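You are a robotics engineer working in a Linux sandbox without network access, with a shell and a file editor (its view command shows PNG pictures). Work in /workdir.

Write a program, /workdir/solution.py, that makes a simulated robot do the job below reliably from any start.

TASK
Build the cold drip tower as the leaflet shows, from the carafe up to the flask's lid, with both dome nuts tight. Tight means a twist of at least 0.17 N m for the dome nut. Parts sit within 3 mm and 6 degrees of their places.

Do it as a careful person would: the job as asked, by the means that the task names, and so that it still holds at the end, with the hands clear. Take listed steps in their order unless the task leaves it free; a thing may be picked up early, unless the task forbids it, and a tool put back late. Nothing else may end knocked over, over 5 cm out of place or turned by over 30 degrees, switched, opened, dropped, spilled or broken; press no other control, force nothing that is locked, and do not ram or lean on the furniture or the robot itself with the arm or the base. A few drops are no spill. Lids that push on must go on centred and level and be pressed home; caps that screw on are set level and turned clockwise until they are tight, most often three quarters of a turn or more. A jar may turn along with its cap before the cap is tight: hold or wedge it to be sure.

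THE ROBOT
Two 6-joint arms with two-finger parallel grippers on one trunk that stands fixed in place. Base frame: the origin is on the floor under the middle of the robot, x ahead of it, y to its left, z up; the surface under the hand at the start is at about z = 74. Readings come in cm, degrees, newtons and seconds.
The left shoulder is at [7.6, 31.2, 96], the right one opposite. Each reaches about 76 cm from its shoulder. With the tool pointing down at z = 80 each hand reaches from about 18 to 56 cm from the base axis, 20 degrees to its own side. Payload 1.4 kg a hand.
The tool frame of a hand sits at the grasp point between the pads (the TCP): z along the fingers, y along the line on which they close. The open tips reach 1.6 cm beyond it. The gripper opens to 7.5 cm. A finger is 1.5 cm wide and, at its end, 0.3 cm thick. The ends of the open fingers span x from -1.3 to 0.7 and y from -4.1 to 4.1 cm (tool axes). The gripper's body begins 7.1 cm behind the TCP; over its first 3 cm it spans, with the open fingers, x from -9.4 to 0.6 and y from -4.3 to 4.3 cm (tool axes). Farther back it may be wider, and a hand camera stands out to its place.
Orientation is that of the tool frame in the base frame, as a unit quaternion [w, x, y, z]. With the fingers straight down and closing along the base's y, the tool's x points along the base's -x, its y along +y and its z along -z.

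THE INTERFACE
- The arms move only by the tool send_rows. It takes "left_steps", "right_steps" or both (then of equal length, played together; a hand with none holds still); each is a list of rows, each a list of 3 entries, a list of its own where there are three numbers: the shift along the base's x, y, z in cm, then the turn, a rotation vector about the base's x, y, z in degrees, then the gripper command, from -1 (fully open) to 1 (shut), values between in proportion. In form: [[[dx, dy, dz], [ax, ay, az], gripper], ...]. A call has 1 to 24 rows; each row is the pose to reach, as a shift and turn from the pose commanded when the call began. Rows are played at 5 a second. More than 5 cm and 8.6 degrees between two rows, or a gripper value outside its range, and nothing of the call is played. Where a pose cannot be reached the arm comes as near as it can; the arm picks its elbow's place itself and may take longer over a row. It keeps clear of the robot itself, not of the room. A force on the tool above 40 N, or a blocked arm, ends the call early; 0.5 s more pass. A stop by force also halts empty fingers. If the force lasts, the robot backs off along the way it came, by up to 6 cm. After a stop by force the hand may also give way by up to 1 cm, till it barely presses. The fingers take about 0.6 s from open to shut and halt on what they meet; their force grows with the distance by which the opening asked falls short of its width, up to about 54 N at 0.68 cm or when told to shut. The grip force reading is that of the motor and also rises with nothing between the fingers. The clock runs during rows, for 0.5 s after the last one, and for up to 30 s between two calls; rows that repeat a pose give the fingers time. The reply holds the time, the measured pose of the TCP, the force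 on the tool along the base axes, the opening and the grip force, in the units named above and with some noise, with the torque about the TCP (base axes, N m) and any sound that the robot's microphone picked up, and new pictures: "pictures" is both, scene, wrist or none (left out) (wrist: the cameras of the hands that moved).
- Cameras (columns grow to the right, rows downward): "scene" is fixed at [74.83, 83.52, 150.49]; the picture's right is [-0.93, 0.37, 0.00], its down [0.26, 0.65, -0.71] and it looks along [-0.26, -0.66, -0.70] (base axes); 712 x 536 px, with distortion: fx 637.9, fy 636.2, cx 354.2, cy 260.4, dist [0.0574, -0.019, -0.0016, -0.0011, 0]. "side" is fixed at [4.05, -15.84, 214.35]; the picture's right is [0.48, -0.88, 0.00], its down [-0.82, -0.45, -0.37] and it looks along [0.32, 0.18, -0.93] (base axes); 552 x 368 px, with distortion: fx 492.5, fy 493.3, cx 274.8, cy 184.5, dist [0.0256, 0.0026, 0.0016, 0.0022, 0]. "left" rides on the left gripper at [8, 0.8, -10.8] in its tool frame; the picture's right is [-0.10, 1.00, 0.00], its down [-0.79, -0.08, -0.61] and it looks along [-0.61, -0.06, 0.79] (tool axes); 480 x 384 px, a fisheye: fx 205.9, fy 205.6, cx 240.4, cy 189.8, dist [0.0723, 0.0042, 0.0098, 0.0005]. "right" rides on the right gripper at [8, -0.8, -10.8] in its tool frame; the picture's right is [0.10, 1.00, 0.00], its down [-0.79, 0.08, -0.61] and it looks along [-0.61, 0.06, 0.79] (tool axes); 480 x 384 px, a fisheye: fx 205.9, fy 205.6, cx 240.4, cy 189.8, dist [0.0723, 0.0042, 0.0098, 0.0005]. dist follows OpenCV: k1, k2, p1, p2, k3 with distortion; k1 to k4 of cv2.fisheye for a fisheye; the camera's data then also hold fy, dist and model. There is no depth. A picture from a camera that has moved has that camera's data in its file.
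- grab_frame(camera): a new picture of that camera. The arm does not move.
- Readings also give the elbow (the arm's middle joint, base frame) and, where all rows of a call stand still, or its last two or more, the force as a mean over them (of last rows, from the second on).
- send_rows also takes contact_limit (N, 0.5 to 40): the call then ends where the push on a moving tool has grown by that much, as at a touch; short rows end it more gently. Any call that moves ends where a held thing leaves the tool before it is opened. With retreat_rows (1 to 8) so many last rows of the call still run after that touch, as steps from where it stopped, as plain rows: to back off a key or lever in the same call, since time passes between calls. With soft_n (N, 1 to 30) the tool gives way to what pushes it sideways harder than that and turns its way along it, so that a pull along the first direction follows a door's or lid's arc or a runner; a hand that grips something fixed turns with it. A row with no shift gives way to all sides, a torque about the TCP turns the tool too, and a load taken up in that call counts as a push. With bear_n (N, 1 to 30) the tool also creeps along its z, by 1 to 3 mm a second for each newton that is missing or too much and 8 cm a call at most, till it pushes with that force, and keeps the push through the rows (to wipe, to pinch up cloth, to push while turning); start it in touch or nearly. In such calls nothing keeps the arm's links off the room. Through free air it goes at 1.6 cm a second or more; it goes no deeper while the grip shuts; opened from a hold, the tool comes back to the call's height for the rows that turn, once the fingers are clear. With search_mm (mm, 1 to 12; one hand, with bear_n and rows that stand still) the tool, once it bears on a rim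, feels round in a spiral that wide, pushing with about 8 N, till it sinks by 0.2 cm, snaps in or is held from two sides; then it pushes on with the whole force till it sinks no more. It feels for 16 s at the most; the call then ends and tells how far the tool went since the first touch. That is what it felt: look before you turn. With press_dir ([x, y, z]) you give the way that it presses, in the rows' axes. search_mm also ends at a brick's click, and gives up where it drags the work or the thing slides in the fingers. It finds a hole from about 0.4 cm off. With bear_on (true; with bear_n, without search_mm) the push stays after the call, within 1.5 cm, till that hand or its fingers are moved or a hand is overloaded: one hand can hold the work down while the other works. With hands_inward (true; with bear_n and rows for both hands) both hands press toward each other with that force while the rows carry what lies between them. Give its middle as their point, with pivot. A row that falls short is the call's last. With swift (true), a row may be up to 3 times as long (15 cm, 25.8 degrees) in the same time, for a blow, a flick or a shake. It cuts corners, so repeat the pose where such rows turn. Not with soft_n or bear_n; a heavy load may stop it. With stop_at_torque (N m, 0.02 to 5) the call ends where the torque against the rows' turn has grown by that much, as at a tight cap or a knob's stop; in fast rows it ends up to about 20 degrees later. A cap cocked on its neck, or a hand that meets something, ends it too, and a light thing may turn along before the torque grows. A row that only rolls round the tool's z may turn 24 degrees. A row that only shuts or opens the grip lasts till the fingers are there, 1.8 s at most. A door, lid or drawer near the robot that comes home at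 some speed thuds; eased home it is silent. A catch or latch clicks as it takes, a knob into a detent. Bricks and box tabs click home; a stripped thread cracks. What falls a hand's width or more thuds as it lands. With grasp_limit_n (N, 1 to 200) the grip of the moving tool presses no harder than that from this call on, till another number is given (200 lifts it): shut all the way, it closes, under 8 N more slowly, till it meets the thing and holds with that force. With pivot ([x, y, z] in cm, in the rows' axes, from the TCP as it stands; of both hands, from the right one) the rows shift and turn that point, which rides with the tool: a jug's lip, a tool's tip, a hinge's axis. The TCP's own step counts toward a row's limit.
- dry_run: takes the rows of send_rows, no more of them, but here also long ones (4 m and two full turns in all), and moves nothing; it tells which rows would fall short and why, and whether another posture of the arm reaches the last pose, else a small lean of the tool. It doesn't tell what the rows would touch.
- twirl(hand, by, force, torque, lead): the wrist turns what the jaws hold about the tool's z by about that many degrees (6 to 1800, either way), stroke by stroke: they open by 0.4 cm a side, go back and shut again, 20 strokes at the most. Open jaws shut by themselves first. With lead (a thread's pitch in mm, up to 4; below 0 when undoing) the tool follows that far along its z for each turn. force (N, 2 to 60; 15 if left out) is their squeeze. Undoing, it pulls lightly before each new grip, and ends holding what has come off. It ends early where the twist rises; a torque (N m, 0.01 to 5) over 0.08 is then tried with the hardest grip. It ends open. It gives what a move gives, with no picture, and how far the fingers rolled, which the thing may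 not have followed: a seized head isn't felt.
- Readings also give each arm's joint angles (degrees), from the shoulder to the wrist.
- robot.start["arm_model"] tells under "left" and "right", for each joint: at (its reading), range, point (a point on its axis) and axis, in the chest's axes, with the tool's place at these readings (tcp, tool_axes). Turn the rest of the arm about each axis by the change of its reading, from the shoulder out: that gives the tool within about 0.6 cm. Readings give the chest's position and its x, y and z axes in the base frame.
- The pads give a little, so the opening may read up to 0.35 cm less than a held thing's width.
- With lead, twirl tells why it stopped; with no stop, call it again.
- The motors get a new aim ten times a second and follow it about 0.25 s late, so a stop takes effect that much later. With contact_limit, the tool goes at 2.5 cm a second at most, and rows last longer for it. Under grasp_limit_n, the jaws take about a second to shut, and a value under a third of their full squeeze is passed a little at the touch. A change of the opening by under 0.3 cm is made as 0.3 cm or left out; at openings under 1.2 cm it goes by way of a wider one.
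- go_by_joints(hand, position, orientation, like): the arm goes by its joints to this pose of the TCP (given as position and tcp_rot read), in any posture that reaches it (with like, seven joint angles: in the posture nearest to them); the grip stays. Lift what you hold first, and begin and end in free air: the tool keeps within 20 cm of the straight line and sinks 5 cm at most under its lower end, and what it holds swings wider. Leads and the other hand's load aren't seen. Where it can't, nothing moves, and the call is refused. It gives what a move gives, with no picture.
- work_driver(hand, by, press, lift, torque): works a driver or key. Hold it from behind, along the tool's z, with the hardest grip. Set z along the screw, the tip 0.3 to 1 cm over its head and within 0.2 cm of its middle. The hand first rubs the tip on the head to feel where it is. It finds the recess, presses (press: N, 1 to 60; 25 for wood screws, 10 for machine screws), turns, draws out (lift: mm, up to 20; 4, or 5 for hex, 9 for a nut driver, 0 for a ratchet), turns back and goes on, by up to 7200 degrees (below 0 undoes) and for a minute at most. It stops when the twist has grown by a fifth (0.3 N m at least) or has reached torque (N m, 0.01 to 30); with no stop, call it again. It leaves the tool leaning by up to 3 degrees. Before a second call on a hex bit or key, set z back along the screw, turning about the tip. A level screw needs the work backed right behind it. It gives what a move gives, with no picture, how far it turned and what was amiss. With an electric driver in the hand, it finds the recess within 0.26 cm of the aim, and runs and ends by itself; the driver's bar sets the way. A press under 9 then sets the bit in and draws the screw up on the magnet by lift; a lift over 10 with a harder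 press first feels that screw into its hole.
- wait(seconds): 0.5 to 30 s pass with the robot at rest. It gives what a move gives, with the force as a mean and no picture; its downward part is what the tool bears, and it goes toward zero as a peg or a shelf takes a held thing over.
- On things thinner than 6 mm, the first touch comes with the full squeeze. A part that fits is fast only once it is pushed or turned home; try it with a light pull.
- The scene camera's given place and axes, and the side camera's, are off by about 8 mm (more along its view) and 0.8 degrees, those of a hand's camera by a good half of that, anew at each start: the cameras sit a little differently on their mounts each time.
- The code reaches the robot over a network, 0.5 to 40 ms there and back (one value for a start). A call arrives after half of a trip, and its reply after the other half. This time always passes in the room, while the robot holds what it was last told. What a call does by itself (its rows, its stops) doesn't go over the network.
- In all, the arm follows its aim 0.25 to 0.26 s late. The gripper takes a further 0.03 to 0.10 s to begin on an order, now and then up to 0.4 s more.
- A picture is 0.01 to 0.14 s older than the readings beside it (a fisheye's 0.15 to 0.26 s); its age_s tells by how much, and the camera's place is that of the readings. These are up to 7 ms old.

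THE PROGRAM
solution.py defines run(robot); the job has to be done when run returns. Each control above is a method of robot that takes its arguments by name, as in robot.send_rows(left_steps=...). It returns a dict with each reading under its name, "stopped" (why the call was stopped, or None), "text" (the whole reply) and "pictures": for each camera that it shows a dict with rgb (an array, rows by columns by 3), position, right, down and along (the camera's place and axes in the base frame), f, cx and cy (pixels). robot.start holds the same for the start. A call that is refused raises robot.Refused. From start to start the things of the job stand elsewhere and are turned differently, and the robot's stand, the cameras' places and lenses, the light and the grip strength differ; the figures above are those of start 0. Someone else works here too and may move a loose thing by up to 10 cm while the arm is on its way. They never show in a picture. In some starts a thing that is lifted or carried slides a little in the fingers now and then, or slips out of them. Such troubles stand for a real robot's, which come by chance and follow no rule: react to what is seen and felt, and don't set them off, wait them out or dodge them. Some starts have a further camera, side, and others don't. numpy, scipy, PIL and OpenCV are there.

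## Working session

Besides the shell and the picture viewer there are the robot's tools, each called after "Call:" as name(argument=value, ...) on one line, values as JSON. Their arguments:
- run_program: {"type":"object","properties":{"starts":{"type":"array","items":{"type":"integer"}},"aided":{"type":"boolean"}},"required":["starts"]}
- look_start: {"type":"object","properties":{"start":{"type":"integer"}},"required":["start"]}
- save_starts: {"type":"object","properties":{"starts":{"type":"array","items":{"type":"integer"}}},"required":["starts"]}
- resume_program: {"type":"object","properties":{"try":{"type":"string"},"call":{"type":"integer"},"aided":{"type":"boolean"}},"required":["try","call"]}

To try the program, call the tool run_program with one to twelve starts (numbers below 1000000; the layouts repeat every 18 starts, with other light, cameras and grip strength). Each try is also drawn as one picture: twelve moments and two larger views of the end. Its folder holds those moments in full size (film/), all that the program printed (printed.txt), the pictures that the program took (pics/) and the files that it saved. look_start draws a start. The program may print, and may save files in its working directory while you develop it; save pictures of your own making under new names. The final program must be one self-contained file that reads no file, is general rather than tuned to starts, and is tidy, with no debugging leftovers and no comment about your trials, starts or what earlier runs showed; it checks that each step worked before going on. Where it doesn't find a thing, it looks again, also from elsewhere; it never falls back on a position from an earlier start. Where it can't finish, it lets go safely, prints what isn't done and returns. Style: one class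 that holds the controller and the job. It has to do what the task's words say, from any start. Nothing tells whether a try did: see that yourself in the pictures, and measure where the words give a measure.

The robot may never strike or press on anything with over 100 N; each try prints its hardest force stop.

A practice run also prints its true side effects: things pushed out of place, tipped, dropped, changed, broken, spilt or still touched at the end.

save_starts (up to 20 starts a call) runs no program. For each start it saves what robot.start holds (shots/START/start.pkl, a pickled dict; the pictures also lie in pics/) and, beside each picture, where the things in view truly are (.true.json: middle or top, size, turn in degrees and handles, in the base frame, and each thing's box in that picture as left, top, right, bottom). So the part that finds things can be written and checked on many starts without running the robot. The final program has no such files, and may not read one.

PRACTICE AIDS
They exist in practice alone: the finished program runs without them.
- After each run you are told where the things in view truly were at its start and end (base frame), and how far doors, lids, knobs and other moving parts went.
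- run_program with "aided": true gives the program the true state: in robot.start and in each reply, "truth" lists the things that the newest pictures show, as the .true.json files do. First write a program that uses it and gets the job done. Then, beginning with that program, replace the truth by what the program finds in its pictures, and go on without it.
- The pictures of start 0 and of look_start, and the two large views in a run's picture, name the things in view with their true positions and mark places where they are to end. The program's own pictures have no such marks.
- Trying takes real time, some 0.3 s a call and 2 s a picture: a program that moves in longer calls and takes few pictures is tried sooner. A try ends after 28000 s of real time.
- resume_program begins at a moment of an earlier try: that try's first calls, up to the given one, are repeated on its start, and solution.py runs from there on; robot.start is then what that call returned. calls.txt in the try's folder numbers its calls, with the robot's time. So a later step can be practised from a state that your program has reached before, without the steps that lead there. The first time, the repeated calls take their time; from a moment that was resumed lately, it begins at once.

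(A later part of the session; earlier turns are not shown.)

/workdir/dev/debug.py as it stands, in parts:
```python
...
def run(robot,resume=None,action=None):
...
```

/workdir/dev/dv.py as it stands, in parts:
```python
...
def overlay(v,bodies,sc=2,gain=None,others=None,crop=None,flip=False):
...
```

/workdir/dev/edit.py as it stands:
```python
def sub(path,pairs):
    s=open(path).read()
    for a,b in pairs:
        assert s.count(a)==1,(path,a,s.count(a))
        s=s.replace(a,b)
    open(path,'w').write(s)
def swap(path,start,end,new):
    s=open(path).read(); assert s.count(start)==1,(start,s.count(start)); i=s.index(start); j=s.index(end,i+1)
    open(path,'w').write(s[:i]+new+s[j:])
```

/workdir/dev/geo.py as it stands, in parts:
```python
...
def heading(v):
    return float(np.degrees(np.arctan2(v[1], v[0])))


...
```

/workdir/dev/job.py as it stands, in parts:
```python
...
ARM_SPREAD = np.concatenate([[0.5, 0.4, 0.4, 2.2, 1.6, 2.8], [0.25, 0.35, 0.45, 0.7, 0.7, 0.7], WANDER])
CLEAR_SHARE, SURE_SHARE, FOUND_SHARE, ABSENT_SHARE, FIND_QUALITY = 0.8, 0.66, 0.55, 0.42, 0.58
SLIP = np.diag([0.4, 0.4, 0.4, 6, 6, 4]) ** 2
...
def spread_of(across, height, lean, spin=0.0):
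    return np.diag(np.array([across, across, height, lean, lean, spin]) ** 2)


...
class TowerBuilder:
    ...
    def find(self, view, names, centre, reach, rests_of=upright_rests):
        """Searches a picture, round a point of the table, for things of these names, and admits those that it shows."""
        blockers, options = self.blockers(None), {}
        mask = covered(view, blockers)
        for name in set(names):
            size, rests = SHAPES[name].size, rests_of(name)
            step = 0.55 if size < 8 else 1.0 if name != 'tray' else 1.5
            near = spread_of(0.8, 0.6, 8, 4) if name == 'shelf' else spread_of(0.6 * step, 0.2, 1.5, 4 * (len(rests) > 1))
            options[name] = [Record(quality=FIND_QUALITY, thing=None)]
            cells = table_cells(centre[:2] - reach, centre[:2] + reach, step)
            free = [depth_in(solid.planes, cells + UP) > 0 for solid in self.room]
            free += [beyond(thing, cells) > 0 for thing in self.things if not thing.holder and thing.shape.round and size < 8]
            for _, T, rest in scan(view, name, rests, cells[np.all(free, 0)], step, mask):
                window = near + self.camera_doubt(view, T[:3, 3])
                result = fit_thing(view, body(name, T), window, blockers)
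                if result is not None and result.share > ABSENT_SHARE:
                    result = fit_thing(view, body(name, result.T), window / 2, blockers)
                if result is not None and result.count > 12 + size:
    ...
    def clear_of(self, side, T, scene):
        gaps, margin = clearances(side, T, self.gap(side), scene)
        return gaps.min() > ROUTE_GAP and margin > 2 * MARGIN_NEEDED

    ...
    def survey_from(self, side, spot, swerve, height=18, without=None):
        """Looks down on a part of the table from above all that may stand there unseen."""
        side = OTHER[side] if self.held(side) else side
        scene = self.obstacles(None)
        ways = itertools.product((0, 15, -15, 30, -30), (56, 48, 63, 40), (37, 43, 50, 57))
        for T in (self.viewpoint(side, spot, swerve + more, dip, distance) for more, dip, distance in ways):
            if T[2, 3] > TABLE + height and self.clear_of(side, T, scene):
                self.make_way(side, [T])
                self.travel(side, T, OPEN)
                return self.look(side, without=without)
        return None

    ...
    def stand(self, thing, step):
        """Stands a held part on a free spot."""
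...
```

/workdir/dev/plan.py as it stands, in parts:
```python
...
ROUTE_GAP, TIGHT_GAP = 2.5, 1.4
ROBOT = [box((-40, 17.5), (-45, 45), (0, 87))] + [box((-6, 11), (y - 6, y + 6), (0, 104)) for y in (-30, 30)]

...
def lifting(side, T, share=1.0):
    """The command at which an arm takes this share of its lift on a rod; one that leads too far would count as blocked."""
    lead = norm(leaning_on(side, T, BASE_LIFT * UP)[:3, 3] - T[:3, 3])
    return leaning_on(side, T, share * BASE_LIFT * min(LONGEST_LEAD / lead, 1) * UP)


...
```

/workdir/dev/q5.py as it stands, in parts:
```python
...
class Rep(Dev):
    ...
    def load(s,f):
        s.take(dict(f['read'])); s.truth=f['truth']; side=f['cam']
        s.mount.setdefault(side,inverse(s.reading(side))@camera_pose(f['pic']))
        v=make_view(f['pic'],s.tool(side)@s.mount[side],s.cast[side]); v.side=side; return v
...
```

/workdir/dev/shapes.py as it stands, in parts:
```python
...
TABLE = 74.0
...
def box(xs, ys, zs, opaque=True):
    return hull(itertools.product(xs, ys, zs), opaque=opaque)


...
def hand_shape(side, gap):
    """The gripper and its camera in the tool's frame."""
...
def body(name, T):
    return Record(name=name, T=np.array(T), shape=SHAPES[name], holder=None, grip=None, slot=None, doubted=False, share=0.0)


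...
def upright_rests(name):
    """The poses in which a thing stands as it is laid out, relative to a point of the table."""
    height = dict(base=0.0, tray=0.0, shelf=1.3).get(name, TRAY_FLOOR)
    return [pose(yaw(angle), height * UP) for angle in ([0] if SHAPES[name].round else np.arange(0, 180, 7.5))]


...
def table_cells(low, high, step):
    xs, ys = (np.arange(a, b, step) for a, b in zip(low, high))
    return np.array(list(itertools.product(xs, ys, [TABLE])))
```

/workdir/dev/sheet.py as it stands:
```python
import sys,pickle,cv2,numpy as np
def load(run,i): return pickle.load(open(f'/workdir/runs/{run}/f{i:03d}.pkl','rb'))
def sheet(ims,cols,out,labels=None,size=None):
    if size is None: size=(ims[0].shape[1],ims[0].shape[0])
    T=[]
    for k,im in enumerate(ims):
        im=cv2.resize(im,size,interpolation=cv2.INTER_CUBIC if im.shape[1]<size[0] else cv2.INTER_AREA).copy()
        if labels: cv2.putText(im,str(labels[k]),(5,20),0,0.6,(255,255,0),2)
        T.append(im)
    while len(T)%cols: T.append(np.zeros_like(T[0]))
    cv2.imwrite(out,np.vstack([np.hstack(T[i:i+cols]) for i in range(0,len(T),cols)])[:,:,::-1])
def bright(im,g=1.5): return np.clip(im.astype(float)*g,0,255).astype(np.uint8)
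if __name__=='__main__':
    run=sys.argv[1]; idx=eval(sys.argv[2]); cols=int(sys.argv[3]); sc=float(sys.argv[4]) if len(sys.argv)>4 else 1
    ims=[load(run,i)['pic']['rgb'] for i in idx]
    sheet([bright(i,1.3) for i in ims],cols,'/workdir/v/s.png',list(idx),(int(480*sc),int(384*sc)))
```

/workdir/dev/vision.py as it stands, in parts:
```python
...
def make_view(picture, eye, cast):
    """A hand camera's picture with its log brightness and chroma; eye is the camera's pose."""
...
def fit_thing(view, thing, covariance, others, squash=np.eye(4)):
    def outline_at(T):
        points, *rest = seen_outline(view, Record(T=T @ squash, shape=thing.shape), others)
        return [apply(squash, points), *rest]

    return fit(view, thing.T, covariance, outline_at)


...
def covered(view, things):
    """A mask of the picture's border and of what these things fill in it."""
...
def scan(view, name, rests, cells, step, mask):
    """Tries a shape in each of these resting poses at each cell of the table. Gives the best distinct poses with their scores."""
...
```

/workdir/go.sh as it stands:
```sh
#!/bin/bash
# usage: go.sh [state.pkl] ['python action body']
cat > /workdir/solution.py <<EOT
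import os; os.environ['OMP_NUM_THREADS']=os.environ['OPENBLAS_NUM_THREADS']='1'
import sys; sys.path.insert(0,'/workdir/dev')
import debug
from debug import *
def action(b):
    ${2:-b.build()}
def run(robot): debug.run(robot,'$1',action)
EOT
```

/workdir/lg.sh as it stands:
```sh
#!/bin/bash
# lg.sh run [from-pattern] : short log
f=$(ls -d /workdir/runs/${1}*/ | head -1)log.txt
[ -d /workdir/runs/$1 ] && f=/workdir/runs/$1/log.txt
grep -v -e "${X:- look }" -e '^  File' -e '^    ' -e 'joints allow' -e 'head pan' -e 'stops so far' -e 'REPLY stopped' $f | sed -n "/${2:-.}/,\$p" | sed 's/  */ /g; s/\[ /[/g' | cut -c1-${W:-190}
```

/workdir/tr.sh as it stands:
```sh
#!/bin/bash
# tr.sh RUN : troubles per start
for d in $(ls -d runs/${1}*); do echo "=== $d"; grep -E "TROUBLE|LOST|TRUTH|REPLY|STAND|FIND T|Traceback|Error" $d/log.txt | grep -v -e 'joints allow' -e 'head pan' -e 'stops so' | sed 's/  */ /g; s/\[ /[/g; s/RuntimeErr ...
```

```bash
cd /workdir/dev; python3 - <<'E'
from edit import *
sub('job.py',[("            options[name] = [Record(quality=FIND_QUALITY, thing=None)]\n","            options[name] = [Record(quality=FIND_QUALITY if name != 'tray' else TRAY_QUALITY, thing=None)]\n"),
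("CLEAR_SHARE, SURE_SHARE, FOUND_SHARE, ABSENT_SHARE, FIND_QUALITY = 0.8, 0.66, 0.55, 0.42, 0.58","CLEAR_SHARE, SURE_SHARE, FOUND_SHARE, ABSENT_SHARE = 0.8, 0.66, 0.55, 0.42\nFIND_QUALITY, TRAY_QUALITY = 0.58, 0.48")])
E
V=1 python3 q5.py '047_start16' '043_start15' | cut -c1-200; python3 show.py 047_start16 all 0 3 4
```

```text
047_start16 views 2 common [0.21 0.15 0.04] rest 0.32 max 0.74 shelf moved [0.1, 6.6] trays [0.98, 0.54] min share (0.85, 'valve') doubted [] missing []
  f0 find l ['base'] base:0.96/0.8/223 base err[ 0.08 -0.17  0.  ] lean 0.0/0
  f0 find l ['tray'] tray:0.97/0.9/41 tray [34.39 38.09] 93
  f0 find r ['tray'] tray:0.78/1.0/36 tray [ 29.31 -24.16] 88
  f0 look l base:0.91/0.8/213 
  f0 find l ['tray'] tray:0.92/1.0/74 tray [34.47 38.1 ] 92
  f0 find l ['flask', 'beaker', 'carafe'] flas:0.91/0.6/75 beak:0.91/0.7/65 cara:0.96/0.8/50 flask err[ 0.08 -0.01  0.05] lean 0.1/0 | beaker err[ 0.17  0.02 -0.01] lean 0.0/0 | carafe err[ 0.28  0.17
  f0 find l ['dish', 'collar', 'filter'] dish:1.00/0.9/52 coll:0.96/1.0/45 filt:1.00/1.0/44 dish err[0.01 0.11 0.05] lean 0.0/0 | collar err[ 0.26  0.28 -0.01] lean 0.0/0 | filter err[0.2  0.19 0.04] 
  f0 find l ['seal'] seal:0.98/1.0/43 seal err[0.13 0.19 0.03] lean 0.0/0
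  f0 find l ['lid'] lid:0.90/1.0/73 lid err[-0.02  0.11  0.04] lean 0.1/0
  f0 look r base:0.91/0.9/125 
  f0 find r ['tray'] tray:0.64/0.8/67 tray [ 36.38 -24.39] 89
  f0 find r ['shelf', 'shelf'] shel:0.93/0.9/117 shel:0.90/1.0/111 shelf err[ 0.74 -0.04  0.16] lean 18.6/19 | shelf err[0.92 0.03 0.22] lean 1.9/2
  f0 find r ['spacer', 'spacer'] spac:1.00/0.9/48 spac:1.00/1.0/50 spacer err[ 0.45 -0.03  0.04] lean 0.4/0 | spacer err[ 0.67 -0.19  0.05] lean 0.1/0
  f0 find r ['valve'] valv:0.85/0.9/48 valve err[ 0.58 -0.08 -0.01] lean 0.1/0
  f0 find r ['nut', 'nut'] nut:1.00/1.0/38 nut:0.90/0.9/40 nut err[ 0.62 -0.04 -0.02] lean 0.0/0 | nut err[ 0.64 -0.13 -0.02] lean 0.0/0
043_start15 views 2 common [ 0.3  -0.02  0.02] rest 0.16 max 0.49 shelf moved [0.1, 0.0] trays [0.92, 0.68] min share (0.68, 'collar') doubted ['beaker', 'carafe', 'collar'] missing []
  f0 find l ['base'] base:0.88/0.9/220 base err[ 0.51 -0.   -0.  ] lean 0.0/0
  f0 find l ['tray'] tray:0.96/0.9/38 tray [33.84 42.07] 88
  f0 find r ['tray'] tray:0.81/0.7/45 tray [ 34.89 -19.08] 89
  f0 look l base:0.85/0.9/199 
  f0 find l ['tray'] tray:0.85/1.0/72 tray [34.2  41.98] 87
  f0 find l ['flask', 'beaker', 'carafe'] flas:0.81/0.6/77 beak:0.78/0.6/67 cara:0.83/0.7/53 flask err[ 0.11 -0.04  0.05] lean 0.0/0 | beaker err[ 0.08 -0.06 -0.01] lean 0.1/0 | carafe err[ 0.15 -0.07
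  f0 find l ['dish', 'collar', 'filter'] dish:1.00/0.9/54 coll:0.68/1.0/44 filt:1.00/1.0/44 dish err[ 0.22 -0.01  0.05] lean 0.0/0 | collar err[ 0.64  0.07 -0.01] lean 0.1/0 | filter err[ 0.22 -0.    
  f0 find l ['seal'] seal:0.98/1.0/43 seal err[0.24 0.04 0.02] lean 0.0/0
  f0 find l ['lid'] lid:0.78/1.0/73 lid err[0.36 0.14 0.04] lean 0.0/0
  f0 look r base:0.81/0.9/158 flas:0.80/0.7/44 
  f0 find r ['tray'] tray:0.74/0.8/71 tray [ 34.92 -19.09] 88
  f0 find r ['shelf', 'shelf'] shel:0.97/1.0/144 shel:0.92/1.0/127 shelf err[ 0.4  -0.09 -0.14] lean 0.3/0 | shelf err[ 0.68 -0.13 -0.33] lean 4.9/5
  f0 find r ['spacer', 'spacer'] spac:1.00/1.0/54 spac:0.97/0.9/64 spacer err[ 0.24 -0.24  0.04] lean 0.3/0 | spacer err[ 0.34 -0.21  0.05] lean 0.1/0
  f0 find r ['valve'] valv:0.90/1.0/60 valve err[ 0.33 -0.19 -0.01] lean 0.1/0
  f0 find r ['nut', 'nut'] nut:1.00/0.9/40 nut:1.00/1.0/44 nut err[ 0.28 -0.12 -0.02] lean 0.0/0 | nut err[ 0.3  -0.22 -0.02] lean 0.0/0
```

```bash
cd /workdir/dev; cat > q6.py <<'E'
from q5 import *
import dv
def g(run):
    F=[pickle.load(open(p,'rb')) for p in sorted(glob.glob(run+'/f0[01]?.pkl'))[:9]]
    f=next(x for x in F if x['tag']=='look' and x['cam']=='right')
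    v=make_view(f['pic'],f['eye'],f['cast']); bl=[body(n,T) for n,T,h in f['things'] if n=='base']+[Record(T=f['tools'][h],shape=hand_shape(h,7.5)) for h in SIDES]; mask=covered(v,bl)
    c=np.array([31,-22]); res=[]
    for sc,T,rest in scan(v,'tray',upright_rests('tray'),table_cells(c-13,c+13,1.5),1.5,mask):
        w=spread_of(.9,.2,1.5,4); r=fit_thing(v,body('tray',T),w,bl); r=r and fit_thing(v,body('tray',r.T),w/2,bl)
        if r: res.append((r.share*(.4+.6*r.tint)*r.count/(r.count+2),r,sc,T))
    print(run[-12:],'\n'.join('%.2f (%.2f %.2f %.0f) %s %.0f from %.2f %s %.0f'%(q,r.share,r.tint,r.count,r.T[:2,3].round(1),heading(r.T[:3,0]),sc,T[:2,3],heading(T[:3,0])) for q,r,sc,T in sorted(res,key=lambda x:-x[0])[:5]))
    return dv.overlay(v,[body('tray',max(res,key=lambda x:x[0])[1].T)],2,others=bl,flip=True)
ims=[g('/workdir/runs/'+r) for r in ('043_start15','047_start16')]
cv2.imwrite('/workdir/v/s.png',np.hstack(ims)[...,::-1])
E
python3 q6.py
```

```text
/043_start15 0.64 (0.76 0.77 71) [ 34.9 -18.9] 88 from 0.60 [ 34.5 -18.5] 90
0.49 (0.59 0.79 47) [ 18.3 -18.4] 88 from 0.51 [ 18.  -18.5] 86
0.43 (0.58 0.61 61) [ 25.9 -18.6] 89 from 0.42 [ 25.5 -18.5] 90
0.35 (0.47 0.63 68) [ 31.8 -18.8] 88 from 0.50 [ 30.  -18.5] 88
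0.34 (0.46 0.62 78) [ 40.1 -19. ] 89 from 0.33 [ 40.5 -20. ] 82
/047_start16 0.43 (0.57 0.62 66) [ 36.1 -24.2] 88 from 0.49 [ 36.  -24.5] 86
0.41 (0.50 0.74 68) [ 28.6 -24.1] 88 from 0.51 [ 28.5 -24.5] 89
0.37 (0.47 0.69 58) [ 21.4 -23.7] 87 from 0.46 [ 21.  -24.5] 88
0.35 (0.48 0.57 61) [ 41.8 -24.6] 88 from 0.38 [ 42.  -24.5] 92
0.26 (0.42 0.41 68) [ 34.6 -32.3] -0 from 0.32 [ 34.5 -32. ] 4
```

View /workdir/v/s.png

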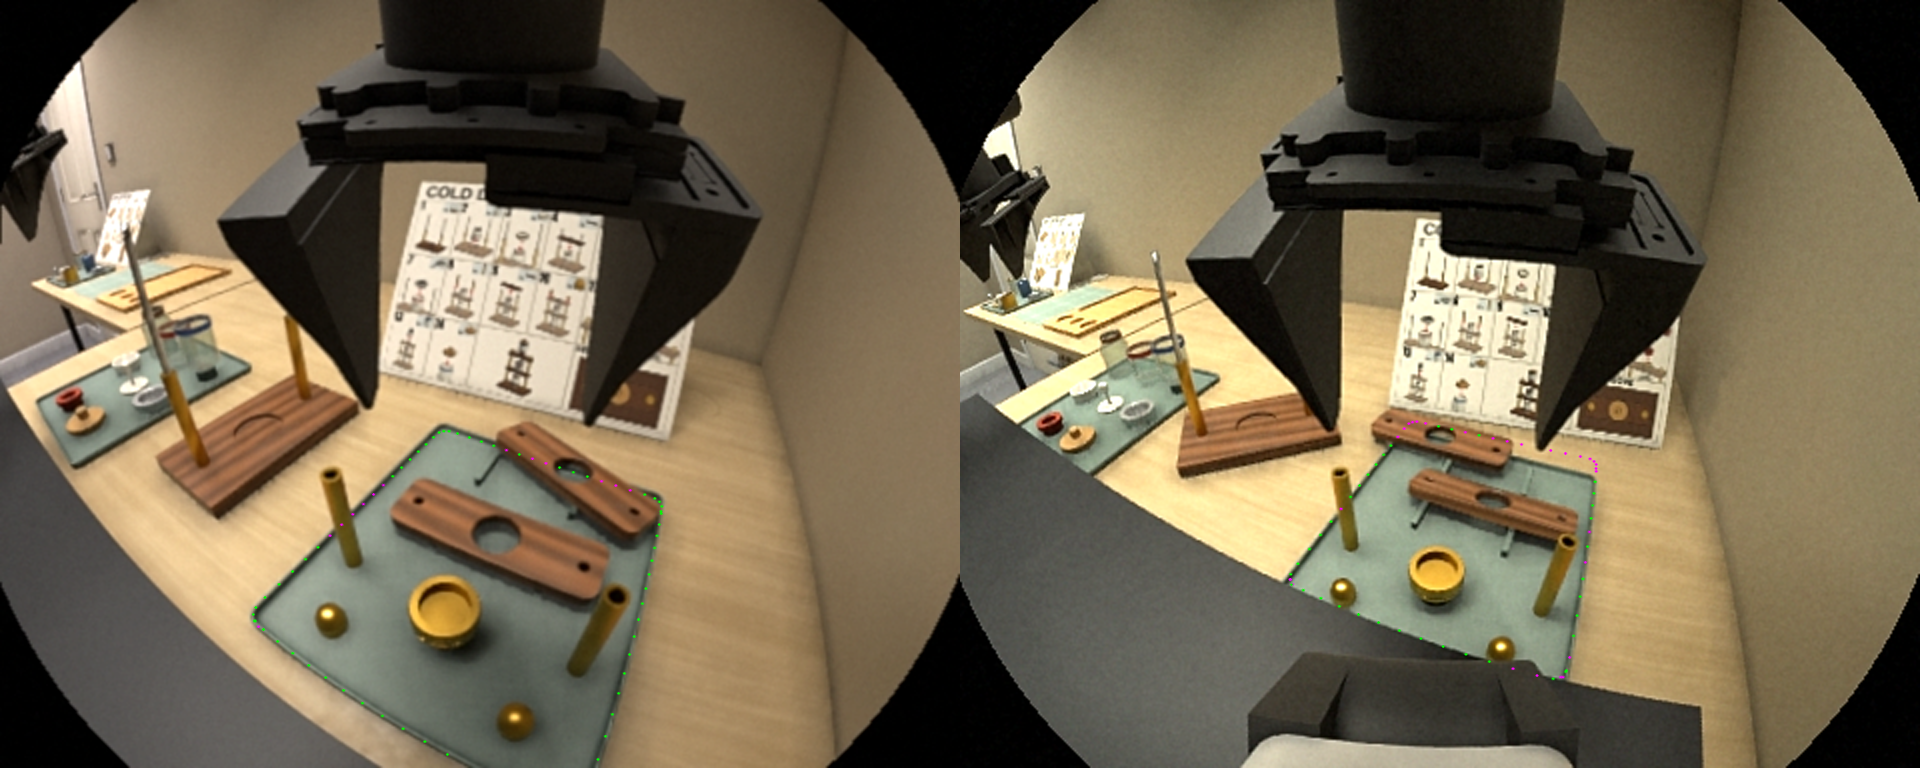

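```bash
cd /workdir/dev; python3 - <<'E'
from edit import *
sub('job.py',[("""            if T[2, 3] > TABLE + height and self.clear_of(side, T, scene):""","""            if T[2, 3] > TABLE + height and (T @ self.mount[side])[0, 3] > STAND_FRONT - 2.5 and self.clear_of(side, T, scene):"""),
("""Looks down on a part of the table from above all that may stand there unseen.""","""Looks down on a part of the table from above all that may stand there unseen, and past the robot's own stand."""),
("(56, 48, 63, 40), (37, 43, 50, 57))","(56, 48, 63, 40, 70), (37, 43, 50, 57))")])
sub('plan.py',[("ROBOT = [box((-40, 17.5),","STAND_FRONT = 17.5\nROBOT = [box((-40, STAND_FRONT),")])
E
cd ..
./go.sh '' 'b.build()'
```

```text
(no output)
```

Call:
run_program(starts=[31,34,43,35], aided=true)

```text
start 31: the program ran to its end; ended at 1255 s after 949 calls; force stops 0; side effects: none; picture: runs/050_start31/film.png
truly, at the start (base frame, cm): drip tower base middle [50.9, 12.1, 87.8], turned 92.0 degrees; small carafe middle [61.7, 49.7, 78.7], turned -91.0 degrees; drip collar middle [52.2, 49.9, 75.5], turned -91.0 degrees; tower shelf middle [70.3, -3.0, 75.7], turned 64.0 degrees; tower shelf middle [56.2, -22.4, 76.1], turned -109.0 degrees; spacer tube middle [49.1, -7.3, 79.6], turned -93.0 degrees; spacer tube middle [48.2, -27.3, 79.6], turned -93.0 degrees; grounds beaker middle [61.6, 41.2, 78.0], turned -91.0 degrees; stem filter middle [52.1, 41.4, 76.7], turned -91.0 degrees; spreader dish middle [51.9, 32.9, 75.2], turned -91.0 degrees; drip valve middle [47.1, -17.2, 76.4], turned -93.0 degrees; flask seal middle [42.7, 46.1, 75.5], turned -91.0 degrees; water flask middle [61.4, 32.7, 79.1], turned -91.0 degrees; flask lid middle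 [42.5, 37.1, 75.9], turned -91.0 degrees; dome nut middle [43.3, -9.5, 75.6], turned 87.0 degrees; dome nut middle [42.6, -24.5, 75.6], turned 87.0 degrees
truly, at the end (base frame, cm): drip tower base middle [44.4, 7.8, 87.8], turned 89.0 degrees; small carafe middle [44.4, 7.7, 79.9], turned -80.0 degrees; drip collar middle [44.5, 7.7, 84.4], turned -101.0 degrees; tower shelf middle [44.4, 7.7, 99.8], turned 89.0 degrees; tower shelf middle [44.3, 7.9, 88.1], turned -91.0 degrees; spacer tube middle [44.6, 15.6, 93.9], turned -125.0 degrees; spacer tube middle [44.2, 0.1, 93.9], turned -64.0 degrees; grounds beaker middle [44.3, 7.8, 91.1], turned -61.0 degrees; stem filter middle [44.2, 7.8, 91.4], turned -137.0 degrees; spreader dish middle [44.4, 7.9, 94.9], turned -106.0 degrees; drip valve middle [44.5, 7.7, 100.2], turned -71.0 degrees; flask seal middle [44.5, 7.7, 101.9], turned -144.0 degrees; water flask middle [44.5, 7.7, 105.9], turned -120.0 degrees; flask lid middle [44.4, 7.7, 111.5], turned -130.0 degrees; dome nut middle [44.5, 15.6, 101.6], turned 71.0 degrees; dome nut middle [44.2, 0.0, 101.6], turned 93.0 degrees
The tower is built.
parts 15 wall 2291 cpu 159

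start 34: the program ran to its end; ended at 636 s after 494 calls; force stops 0; side effects: tower nut1 is still touched; picture: runs/050_start34/film.png
truly, at the start (base frame, cm): drip tower base middle [39.9, 7.9, 87.8], turned 133.0 degrees; small carafe middle [42.9, 48.2, 78.7], turned 108.0 degrees; drip collar middle [33.4, 46.6, 75.5], turned -87.0 degrees; tower shelf middle [47.1, -17.1, 76.1], turned 85.0 degrees; tower shelf middle [38.1, -26.5, 76.0], turned 87.0 degrees; spacer tube middle [28.2, -14.1, 79.6], turned -92.0 degrees; spacer tube middle [27.6, -34.0, 79.6], turned -92.0 degrees; grounds beaker middle [43.3, 38.6, 78.0], turned -87.0 degrees; stem filter middle [33.8, 38.1, 76.7], turned -87.0 degrees; spreader dish middle [34.3, 29.6, 75.2], turned -87.0 degrees; drip valve middle [26.4, -24.0, 76.4], turned -92.0 degrees; flask seal middle [24.1, 42.2, 75.5], turned -87.0 degrees; water flask middle [43.7, 30.1, 79.1], turned -87.0 degrees; flask lid middle [24.6, 33.2, 75.9], turned -87.0 degrees; dome nut middle [22.4, -16.4, 75.6], turned 88.0 degrees; dome nut middle [22.0, -31.4, 75.6], turned 88.0 degrees
truly, at the end (base frame, cm): drip tower base middle [39.9, 7.9, 87.8], turned 133.0 degrees; small carafe middle [39.9, 7.8, 79.9], turned 151.0 degrees; drip collar middle [40.0, 7.7, 84.4], turned -48.0 degrees; tower shelf middle [39.8, 8.0, 99.8], turned 133.0 degrees; tower shelf middle [39.9, 7.9, 88.1], turned 133.0 degrees; spacer tube middle [45.3, 2.2, 93.9], turned -143.0 degrees; spacer tube middle [34.6, 13.6, 93.9], turned 29.0 degrees; grounds beaker middle [40.0, 7.9, 91.1], turned -25.0 degrees; stem filter middle [40.0, 7.8, 91.4], turned -90.0 degrees; spreader dish middle [40.0, 8.0, 94.9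], turned -92.0 degrees; drip valve middle [25.6, -23.4, 76.4], turned -90.0 degrees; flask seal middle [24.1, 42.2, 75.5], turned -87.0 degrees; water flask middle [43.7, 30.1, 79.1], turned -87.0 degrees; flask lid middle [24.6, 33.2, 75.9], turned -87.0 degrees; dome nut middle [20.9, -17.2, 75.6], turned 68.0 degrees; dome nut middle [27.4, -33.6, 77.2], turned 22.0 degrees
Stopped: no hand can take the nut to its place. Not done: nut, nut, valve, seal, flask, lid
The right hand stays where it is: the nut cannot be brought to its place
parts 9 wall 879 cpu 104

start 43: the program ran to its end; ended at 523 s after 419 calls; force stops 1, the hardest at 40 N; side effects: none; picture: runs/050_start43/film.png
truly, at the start (base frame, cm): drip tower base middle [62.3, 8.3, 87.8], turned 147.0 degrees; small carafe middle [63.8, 44.7, 78.7], turned -90.0 degrees; drip collar middle [54.3, 44.7, 75.5], turned -90.0 degrees; tower shelf middle [69.4, -19.0, 75.9], turned -92.0 degrees; tower shelf middle [56.1, -23.0, 76.2], turned -92.0 degrees; spacer tube middle [49.3, -12.7, 79.6], turned -92.0 degrees; spacer tube middle [48.5, -32.7, 79.6], turned -92.0 degrees; grounds beaker middle [63.8, 36.2, 78.0], turned -90.0 degrees; stem filter middle [52.7, 38.4, 76.7], turned -84.0 degrees; spreader dish middle [54.3, 27.7, 75.2], turned -90.0 degrees; drip valve middle [47.4, -22.6, 76.4], turned -92.0 degrees; flask seal middle [44.8, 40.7, 75.5], turned -90.0 degrees; water flask middle [63.8, 27.7, 79.1], turned -90.0 degrees; flask lid middle [44.8, 31.7, 75.9], turned -90.0 degrees; dome nut middle [43.5, -15.0, 75.6], turned 88.0 degrees; dome nut middle [42.9, -30.0, 75.6], turned 88.0 degrees
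truly, at the end (base frame, cm): drip tower base middle [44.9, 4.1, 87.8], turned 91.0 degrees; small carafe middle [44.9, 4.0, 79.9], turned -78.0 degrees; drip collar middle [45.0, 4.0, 84.4], turned -59.0 degrees; tower shelf middle [71.1, -18.9, 75.5], turned -90.0 degrees; tower shelf middle [44.8, 4.2, 88.1], turned -89.0 degrees; spacer tube middle [44.8, 11.9, 93.9], turned -117.0 degrees; spacer tube middle [45.1, -3.7, 93.9], turned -49.0 degrees; grounds beaker middle [44.8, 4.2, 91.1], turned -65.0 degrees; stem filter middle [44.9, 4.2, 91.4], turned -115.0 degrees; spreader dish middle [44.8, 4.2, 94.9], turned -89.0 degrees; drip valve middle [47.4, -22.6, 76.4], turned -92.0 degrees; flask seal middle [44.8, 40.7, 75.5], turned -90.0 degrees; water flask middle [63.8, 27.7, 79.1], turned -90.0 degrees; flask lid middle [44.8, 31.7, 75.9], turned -90.0 degrees; dome nut middle [43.5, -15.0, 75.6], turned 88.0 degrees; dome nut middle [42.9, -29.9, 75.6], turned 88.0 degrees
Stopped: no hand can take the shelf to its place. Not done: shelf, nut, nut, valve, seal, flask, lid
parts 8 wall 721 cpu 90

start 35: the program ran to its end; ended at 850 s after 638 calls; force stops 0; side effects: none; picture: runs/050_start35/film.png
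truly, at the start (base frame, cm): drip tower base middle [58.4, -4.0, 87.8], turned 32.0 degrees; small carafe middle [61.9, 34.7, 78.7], turned -89.0 degrees; drip collar middle [54.7, 33.3, 75.5], turned 15.0 degrees; tower shelf middle [65.7, -32.2, 76.2], turned -111.0 degrees; tower shelf middle [55.1, -33.2, 76.2], turned -93.0 degrees; spacer tube middle [48.3, -22.9, 79.6], turned -93.0 degrees; spacer tube middle [47.4, -42.9, 79.6], turned -93.0 degrees; grounds beaker middle [62.1, 26.2, 78.0], turned -89.0 degrees; stem filter middle [52.6, 26.0, 76.7], turned -89.0 degrees; spreader dish middle [52.7, 17.5, 75.2], turned -89.0 degrees; drip valve middle [46.4, -32.8, 76.4], turned -93.0 degrees; flask seal middle [43.0, 30.4, 75.5], turned -89.0 degrees; water flask middle [62.2, 17.7, 79.1], turned -89.0 degrees; flask lid middle [43.1, 21.4, 75.9], turned -89.0 degrees; dome nut middle [42.5, -25.2, 75.6], turned 87.0 degrees; dome nut middle [41.8, -40.1, 75.6], turned 87.0 degrees
truly, at the end (base frame, cm): drip tower base middle [44.1, -2.0, 87.8], turned 84.0 degrees; small carafe middle [44.1, -2.0, 79.9], turned -86.0 degrees; drip collar middle [44.2, -2.0, 84.4], turned 16.0 degrees; tower shelf middle [44.1, -2.0, 99.8], turned -96.0 degrees; tower shelf middle [44.1, -2.0, 88.1], turned -96.0 degrees; spacer tube middle [43.3, -9.8, 93.9], turned -74.0 degrees; spacer tube middle [45.0, 5.8, 93.9], turned -34.0 degrees; grounds beaker middle [44.1, -2.0, 91.1], turned -74.0 degrees; stem filter middle [44.1, -1.9, 91.4], turned -102.0 degrees; spreader dish middle [44.1, -2.0, 94.9], turned -114.0 degrees; drip valve middle [46.3, -32.9, 76.4], turned -93.0 degrees; flask seal middle [43.0, 30.4, 75.5], turned -89.0 degrees; water flask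 middle [62.2, 17.7, 79.1], turned -89.0 degrees; flask lid middle [43.1, 21.4, 75.9], turned -89.0 degrees; dome nut middle [44.9, 5.7, 101.6], turned 71.0 degrees; dome nut middle [43.3, -9.8, 101.6], turned 95.0 degrees
Stopped: right hand out of reach, approached as far as the arm can. Not done: nut, valve, seal, flask, lid
parts 10 wall 1587 cpu 86
```

```bash
cd /workdir; N=16 W=230 ./tr.sh 050
```

```text
=== runs/050_start31
[26 49s] TROUBLE ('stopped in row 5 (right hand): the arm was blocked') move:947 < slide:949 < move_base:922
[26 49s] FIND TOWER
[139 205s] STAND shelf [55.94 -17.44 75.54] (0,)
[393 516s] STAND shelf [55.92 -17.43 75.55] (-8,)
[623 838s] TROUBLE ('stopped in row 1 (right hand): the held thing left the tool') drive:355 < swing_round:739 < screw:754
[756 1022s] TROUBLE ('stopped in row 4 (left hand): the held thing left the tool') drive:355 < swing_round:739 < screw:754
=== runs/050_start34
[10 17s] TRUTH elsewhere spacer [27.6, -34.0, 79.6] tilt 0 yaw -92.0
[10 17s] TRUTH elsewhere nut [22.0, -31.4, 75.6] tilt 0 yaw 88.0
[325 373s] TROUBLE ('the spacer is not where it was') pick:517 < fetch:586
[469 596s] TROUBLE ('the fingers missed the nut') pick:532 < fetch:586
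[482 616s] STAND nut [27.46 -34.16 74.41] (0,)
[488 626s] TROUBLE ('the nut has turned in the fingers') check_grip:642 < stand:612 < fetch:588
[488 626s] TROUBLE ('no hand can take the nut to its place') fetch:593
[493 636s] STAND nut [28.2 -13.97 74.32] (0,)
=== runs/050_start35
[32 52s] FIND TOWER
[628 829s] REPLY right hand out of reach, approached as far as the arm can row 5 (row 5: joint 4 at its end (1 is at the shoulder); short by 0.9 cm and 0.0 degrees)
[628 829s] TROUBLE ('right hand out of reach, approached as far as the arm can') drive:355 < glide:360 < let_go:775
[630 836s] REPLY right hand out of reach, approached as far as the arm can row 2 (row 2: joint 4 at its end (1 is at the shoulder); short by 0.3 cm and 3.0 degrees)
[630 836s] TROUBLE ('right hand out of reach, approached as far as the arm can') drive:355 < glide:360 < go:416 < travel:421 < reach_nut:826
[631 838s] REPLY right hand out of reach, approached as far as the arm can row 1 (row 1: joint 4 at its end (1 is at the shoulder); short by 0.2 cm and 3.0 degrees)
[631 838s] TROUBLE ('right hand out of reach, approached as far as the arm can') drive:355 < glide:360 < go:416 < travel:421 < reach_nut:826
[632 839s] REPLY right hand out of reach, approached as far as the arm can row 1 (row 1: joint 4 at its end (1 is at the shoulder); short by 0.4 cm and 3.0 degrees)
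[632 839s] TROUBLE ('right hand out of reach, approached as far as the arm can') drive:355 < glide:360 < go:416 < travel:421 < reach_nut:826
[633 841s] REPLY right hand out of reach, approached as far as the arm can row 1 (row 1: joint 4 at its end (1 is at the shoulder); short by 0.4 cm and 3.0 degrees)
[633 841s] TROUBLE ('right hand out of reach, approached as far as the arm can') drive:355 < glide:360 < go:416 < travel:421 < reach_nut:826
[634 842s] REPLY right hand out of reach, approached as far as the arm can row 1 (row 1: joint 4 at its end (1 is at the shoulder); short by 0.4 cm and 3.0 degrees)
[634 842s] TROUBLE ('right hand out of reach, approached as far as the arm can') drive:355 < glide:360 < go:416 < travel:421 < reach_nut:826
[635 844s] REPLY right hand out of reach, approached as far as the arm can row 1 (row 1: joint 4 at its end (1 is at the shoulder); short by 0.6 cm and 2.0 degrees)
[635 844s] TROUBLE ('right hand out of reach, approached as far as the arm can') drive:355 < glide:360 < go:416 < travel:421 < reach_nut:826
=== runs/050_start43
[30 59s] FIND TOWER
[46 87s] TROUBLE ('the carafe is not in the hand as it should be') pick:539 < fetch:586
[403 506s] TROUBLE ('the fingers missed the shelf') pick:532 < fetch:586
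[406 510s] TROUBLE ('no hand can take the shelf to its place') fetch:593
```

```bash
cd /workdir; X=xxxx W=230 ./lg.sh 050_start34 "saved 9" | head -40;  X=xxxx W=230 ./lg.sh 050_start43 "saved 8" | head -24; grep -A12 "^\[6[0-2][0-9] " runs/050_start35/log.txt | grep -E "stroke|tight|let go" | tail -9 | cut -c1-200
```

```text
[459 575s] == saved 9
[459 575s] pick nut right az 65 tilt 6 worst 1.0 [22.32 -16.34 74.39]
[462 587s] f230 look r valv:0.90/1.0/129 base:-? shel:-? cara:-? nut:1.00/1.0/75 err[-0.22 0.09 -0.02] lean 0.0/0
[465 590s] f231 look r valv:0.90/1.0/141 base:-? shel:-? cara:-? nut:0.92/1.0/95 err[-0.21 0.11 -0. ] lean 0.1/0
[467 594s] CUT stopped in row 1 (right hand): the held thing left the tool; the commanded pose is now the measured one
[469 596s] TROUBLE RuntimeError('the fingers missed the nut') pick:532 < fetch:586 < add_part:801 < persist:892
[469 596s] == saved t6
[469 596s] FIND AGAIN nut [22.29 -16.29 74.41]
[472 600s] f232 look r shel:-? base:0.97/0.8/93 shel:0.79/0.6/33 spac:-? 
[472 600s] pick nut right az 62 tilt 12 worst 0.9 [21.82 -31.54 74.43]
[474 608s] f233 look r valv:0.33/0.8/40! base:-? shel:-? cara:-? nut:1.00/0.9/76 err[-0.09 -0.26 0.02] lean 0.1/0
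[477 610s] f234 look r valv:0.61/0.9/18 cara:-? nut:-? nut:0.88/1.0/87 err[0.16 -0.38 0.01] lean 0.1/0
[482 616s] f235 look r valv:0.50/1.0/27? base:-? shel:-? cara:-? nut*:0.88/0.9/91 err[0.03 -0.24 0.09] lean 2.7/0
[482 616s] gap 2.27 grip moved [-0.14 0.04 0.05 -2.6 -1.57 -0.43]
[482 616s] STAND nut [27.46 -34.16 74.41] (0,)
[484 623s] f236 look r valv:0.89/1.0/110 nut:1.00/1.0/54 nut*:0.92/1.0/84 err[-0.08 -0.37 -0.01] lean 0.9/2
[486 624s] f237 look r valv:0.89/1.0/110 nut:1.00/0.9/43 nut*:0.96/1.0/87 err[-0.15 -0.29 -0. ] lean 0.8/1
[488 626s] f238 look r valv:0.92/1.0/122 nut:1.00/0.9/22 nut*:0.83/1.0/90 err[-0.04 -0.31 -0.09] lean 3.1/6
[488 626s] TROUBLE RuntimeError('the nut has turned in the fingers') check_grip:642 < stand:612 < fetch:588 < add_part:801 < persist:892
[488 626s] == saved t7
[488 626s] TROUBLE RuntimeError('no hand can take the nut to its place') fetch:593 < add_part:801 < persist:892
[488 626s] == saved t8
[489 626s] f239 look r valv:0.91/1.0/122 nut:1.00/0.9/22 nut*:0.94/0.9/95 err[-0.14 -0.31 0.12] lean 3.4/6
[489 626s] TROUBLE RuntimeError('no hand can take the nut to its place') fetch:593 < add_part:801 < persist:892
[489 626s] == saved t9
[490 626s] f240 look r valv:0.91/1.0/122 nut:1.00/0.9/23 nut*:0.97/1.0/94 err[-0.13 -0.3 0.12] lean 3.7/6
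[490 626s] TROUBLE RuntimeError('no hand can take the nut to its place') fetch:593 < add_part:801 < persist:892
[490 626s] == saved t10
[491 626s] f241 look r valv:0.91/1.0/122 nut:1.00/0.9/22 nut*:0.84/1.0/95 err[-0.14 -0.29 0.14] lean 1.0/6
[491 626s] TROUBLE RuntimeError('no hand can take the nut to its place') fetch:593 < add_part:801 < persist:892
[491 626s] == saved t11
[492 626s] f242 look r valv:0.91/1.0/122 nut:1.00/0.9/22 nut*:0.87/1.0/97 err[-0.13 -0.3 0.13] lean 0.8/6
[492 626s] TROUBLE RuntimeError('no hand can take the nut to its place') fetch:593 < add_part:801 < persist:892
[492 626s] == saved t12
[493 636s] STAND nut [28.2 -13.97 74.32] (0,)
[391 491s] == saved 8
[391 491s] pick shelf right az 5 tilt 46 worst 0.2 [69.84 -19.34 75.24]
[394 498s] f181 look r shel:0.87/0.8/277 err[0.46 -0.33 -0.07] lean 8.9/9
[397 500s] f182 look r shel:0.75/0.8/264 err[0.42 -0.25 -0.07] lean 8.9/9
[403 506s] TROUBLE RuntimeError('the fingers missed the shelf') pick:532 < fetch:586 < add_part:801 < persist:892
[403 506s] == saved t3
[403 506s] FIND AGAIN shelf [69.73 -19.34 75.24]
[406 510s] f183 look r valv:-? flas:0.86/0.7/51 
[406 510s] TROUBLE RuntimeError('no hand can take the shelf to its place') fetch:593 < add_part:801 < persist:892
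[406 510s] == saved t4
[406 510s] FIND AGAIN shelf [71.26 -19.21 74.79]
[408 511s] f184 look r spac:1.00/0.9/12 base:0.94/0.9/39 shel:0.99/1.0/23 cara:-? 
[408 511s] TROUBLE RuntimeError('no hand can take the shelf to its place') fetch:593 < add_part:801 < persist:892
[408 511s] == saved t5
[408 511s] FIND AGAIN shelf [71.43 -19.17 74.68]
[410 512s] f185 look r spac:-? base:0.91/0.9/37 shel:0.99/1.0/23 cara:-? 
[410 512s] TROUBLE RuntimeError('no hand can take the shelf to its place') fetch:593 < add_part:801 < persist:892
[410 512s] == saved t6
[410 512s] FIND AGAIN shelf [71.43 -19.16 74.64]
[412 514s] f186 look r spac:1.00/0.9/11 base:0.96/0.9/37 shel:0.99/1.0/23 cara:-? 
[412 514s] TROUBLE RuntimeError('no hand can take the shelf to its place') fetch:593 < add_part:801 < persist:892
[412 514s] == saved t7
[412 514s] FIND AGAIN shelf [71.51 -19.1 74.59]
[414 515s] f187 look r spac:0.93/0.9/56 shel:0.92/0.9/40 base:0.84/0.8/67 beak:0.98/0.9/12 
[617 814s]      stroke az 29 tq [-0.03, 0.08, 0.08] F [2.4, 0.4, 3.6] gap 2.26 grip 59.8 h 0.08 (101.6, -90.0)
[618 816s]      stroke az -6 tq [-0.1, 0.06, 0.06] F [-0.3, -2.5, -0.1] gap 2.26 grip 59.5 h 0.08 (101.6, -90.0)
[619 817s]      stroke az -42 tq [0.11, -0.2, 0.07] F [-2.5, -3.9, -0.6] gap 2.26 grip 60.0 h 0.08 (101.6, -90.0)
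[623 822s]      stroke az 64 tq [0.0, 0.21, 0.12] F [7.1, 1.0, 2.8] gap 2.26 grip 57.5 h 0.04 (101.6, 127.0)
[624 824s]      stroke az 30 tq [0.01, 0.02, 0.31] F [2.4, -0.1, 2.3] gap 2.26 grip 59.7 h 0.04 (101.6, 127.0)
[625 825s]      stroke az -6 tq [0.08, -0.01, 0.16] F [-0.8, -1.6, 0.4] gap 2.26 grip 57.4 h 0.04 (101.6, 127.0)
[626 826s]      stroke az -41 tq [0.07, -0.09, 0.4] F [-3.4, -5.9, -0.4] gap 2.22 grip 57.0 h 0.04 (101.6, 127.0)
[627 827s] tight
[627 827s] let go
```

```bash
cd /workdir; grep -h CUT runs/050_start43/log.txt runs/050_start31/log.txt | cut -c1-150; X=xxxx W=200 ./lg.sh 050_start43 "pick carafe" | head -12; grep -B4 -A1 "CUT.*held thing" runs/050_start31/log.txt | cut -c1-170; python3 -c "
import json
for t in json.load(open('runs/050_start43/final.json')):
    if 'shelf' in t['name']: print(t)"; cd dev; python3 show.py 050_start43 shelf- 11 181 182 183
```

```text
[145 209s] CUT stopped in row 1 (right hand): the force on the tool passed its limit at 40 N (the readings are from after the stop); the commanded pos
[23 46s] CUT stopped in row 5 (right hand): the arm was blocked; the commanded pose is now the measured one
[622 837s] CUT stopped in row 1 (right hand): the held thing left the tool; the commanded pose is now the measured one
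[755 1021s] CUT stopped in row 4 (left hand): the held thing left the tool; the commanded pose is now the measured one
[33 63s] pick carafe left az -12 tilt 45 worst 1.2 [63.89 44.59 74.4 ]
[35 72s] f9 look l coll:1.00/1.0/32 beak:0.92/0.9/135 flas:0.78/0.9/102 dish:0.72/0.8/39 cara:0.85/0.9/137 err[0.4 -0.1 -0.03] lean 0.2/0
[38 75s] f10 look l filt:0.81/1.0/41 coll:0.99/1.0/82 beak:0.75/0.9/92 flas:0.93/0.9/107 cara:0.85/1.0/95 err[0.4 -0.14 -0.03] lean 0.2/0
[43 81s] f11 look l filt:1.00/1.0/58 coll:1.00/1.0/82 beak:0.72/0.9/129 flas:0.88/0.9/100 cara*:0.60/0.9/105? err[0.47 0. 0.03] lean 1.4/2
[44 84s] let go
[46 87s] TROUBLE RuntimeError('the carafe is not in the hand as it should be') pick:539 < fetch:586 < add_part:801 < persist:892
[46 87s] == saved t1
[46 87s] FIND AGAIN carafe [63.82 44.52 74.3 ]
[49 90s] f12 look l flas:0.85/0.7/93 lid:-? beak:0.85/0.7/90 filt:0.98/1.0/44 
[49 90s] pick carafe left az -11 tilt 46 worst 1.2 [64.03 44.48 74.26]
[51 93s] f13 look l coll:1.00/1.0/28 beak:0.91/0.9/140 flas:0.85/0.9/101 shel:0.80/0.9/45 cara:0.85/0.9/146 err[0.58 -0.15 -0.13] lean 1.0/0
[54 96s] f14 look l filt:0.84/1.0/64 coll:0.99/1.0/92 beak:0.64/0.9/81 flas:0.90/0.9/108 cara:0.86/1.0/95 err[0.51 -0.15 -0.06] lean 0.7/0
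[612 821s]      stroke az -26 tq [-0.02, -0.01, 0.07] F [0.8, -0.9, 0.6] gap 2.25 grip 17.8 h 0.88 (102.3, -66.0)
[614 824s]   f252 look r shel:0.46/0.7/157? spac:0.84/0.9/43 shel:0.69/0.7/81 beak:0.61/0.5/29 base:0.52/0.7/17? nut:0.58/0.7/62 err[0.08 0.38 0.26] lean 0.4/0
[616 828s]      stroke az -26 tq [0.08, 0.0, 0.04] F [-1.4, -4.7, 0.1] gap 2.32 grip 18.6 h 0.82 (102.2, 166.0)
[618 831s]   f253 look r shel:0.58/0.7/93? spac:0.85/0.9/61 shel:0.58/0.7/86 beak:0.61/0.6/34 base:0.54/0.7/16? nut:0.70/0.9/70 err[-0.01  0.49  0.92] lean 1.6/0
[622 837s] CUT stopped in row 1 (right hand): the held thing left the tool; the commanded pose is now the measured one
[623 838s] TROUBLE RuntimeError('stopped in row 1 (right hand): the held thing left the tool; the commanded pose is now the measured one') drive:355 < swing_round:739 < s
--
[749 1013s]      stroke az -54 tq [0.06, -0.08, 0.11] F [-2.1, -0.7, 0.3] gap 2.25 grip 50.2 h -0.03 (101.6, -174.0)
[750 1015s]      stroke az -87 tq [0.08, -0.01, 0.18] F [-4.4, 0.8, -0.5] gap 2.3 grip 50.3 h -0.03 (101.6, -174.0)
[752 1017s]   f288 look l shel:0.82/0.9/212 spac:0.92/1.0/64 shel:0.90/0.9/114 beak:0.84/0.6/73 base:0.78/0.5/55 nut:0.83/0.9/74 err[0.36 0.69 0.13] lean 2.5/0
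[754 1020s]      stroke az -18 tq [0.18, 0.08, 0.44] F [2.5, -3.4, 2.8] gap 2.24 grip 50.7 h -0.06 (101.6, 96.0)
[755 1021s] CUT stopped in row 4 (left hand): the held thing left the tool; the commanded pose is now the measured one
[756 1022s] TROUBLE RuntimeError('stopped in row 4 (left hand): the held thing left the tool; the commanded pose is now the measured one') drive:355 < swing_round:739 < s
{'name': 'tower shelf', 'centre': [71.1, -18.9, 75.5], 'size': [19.0, 5.8, 1.2], 'yaw': -90.0, 'tilt': 16, 'foot_top_z': [74.0, 77.0]}
{'name': 'tower shelf', 'centre': [44.8, 4.2, 88.1], 'size': [19.0, 5.8, 1.2], 'yaw': -89.0, 'tilt': 0, 'foot_top_z': [87.5, 88.7]}
```

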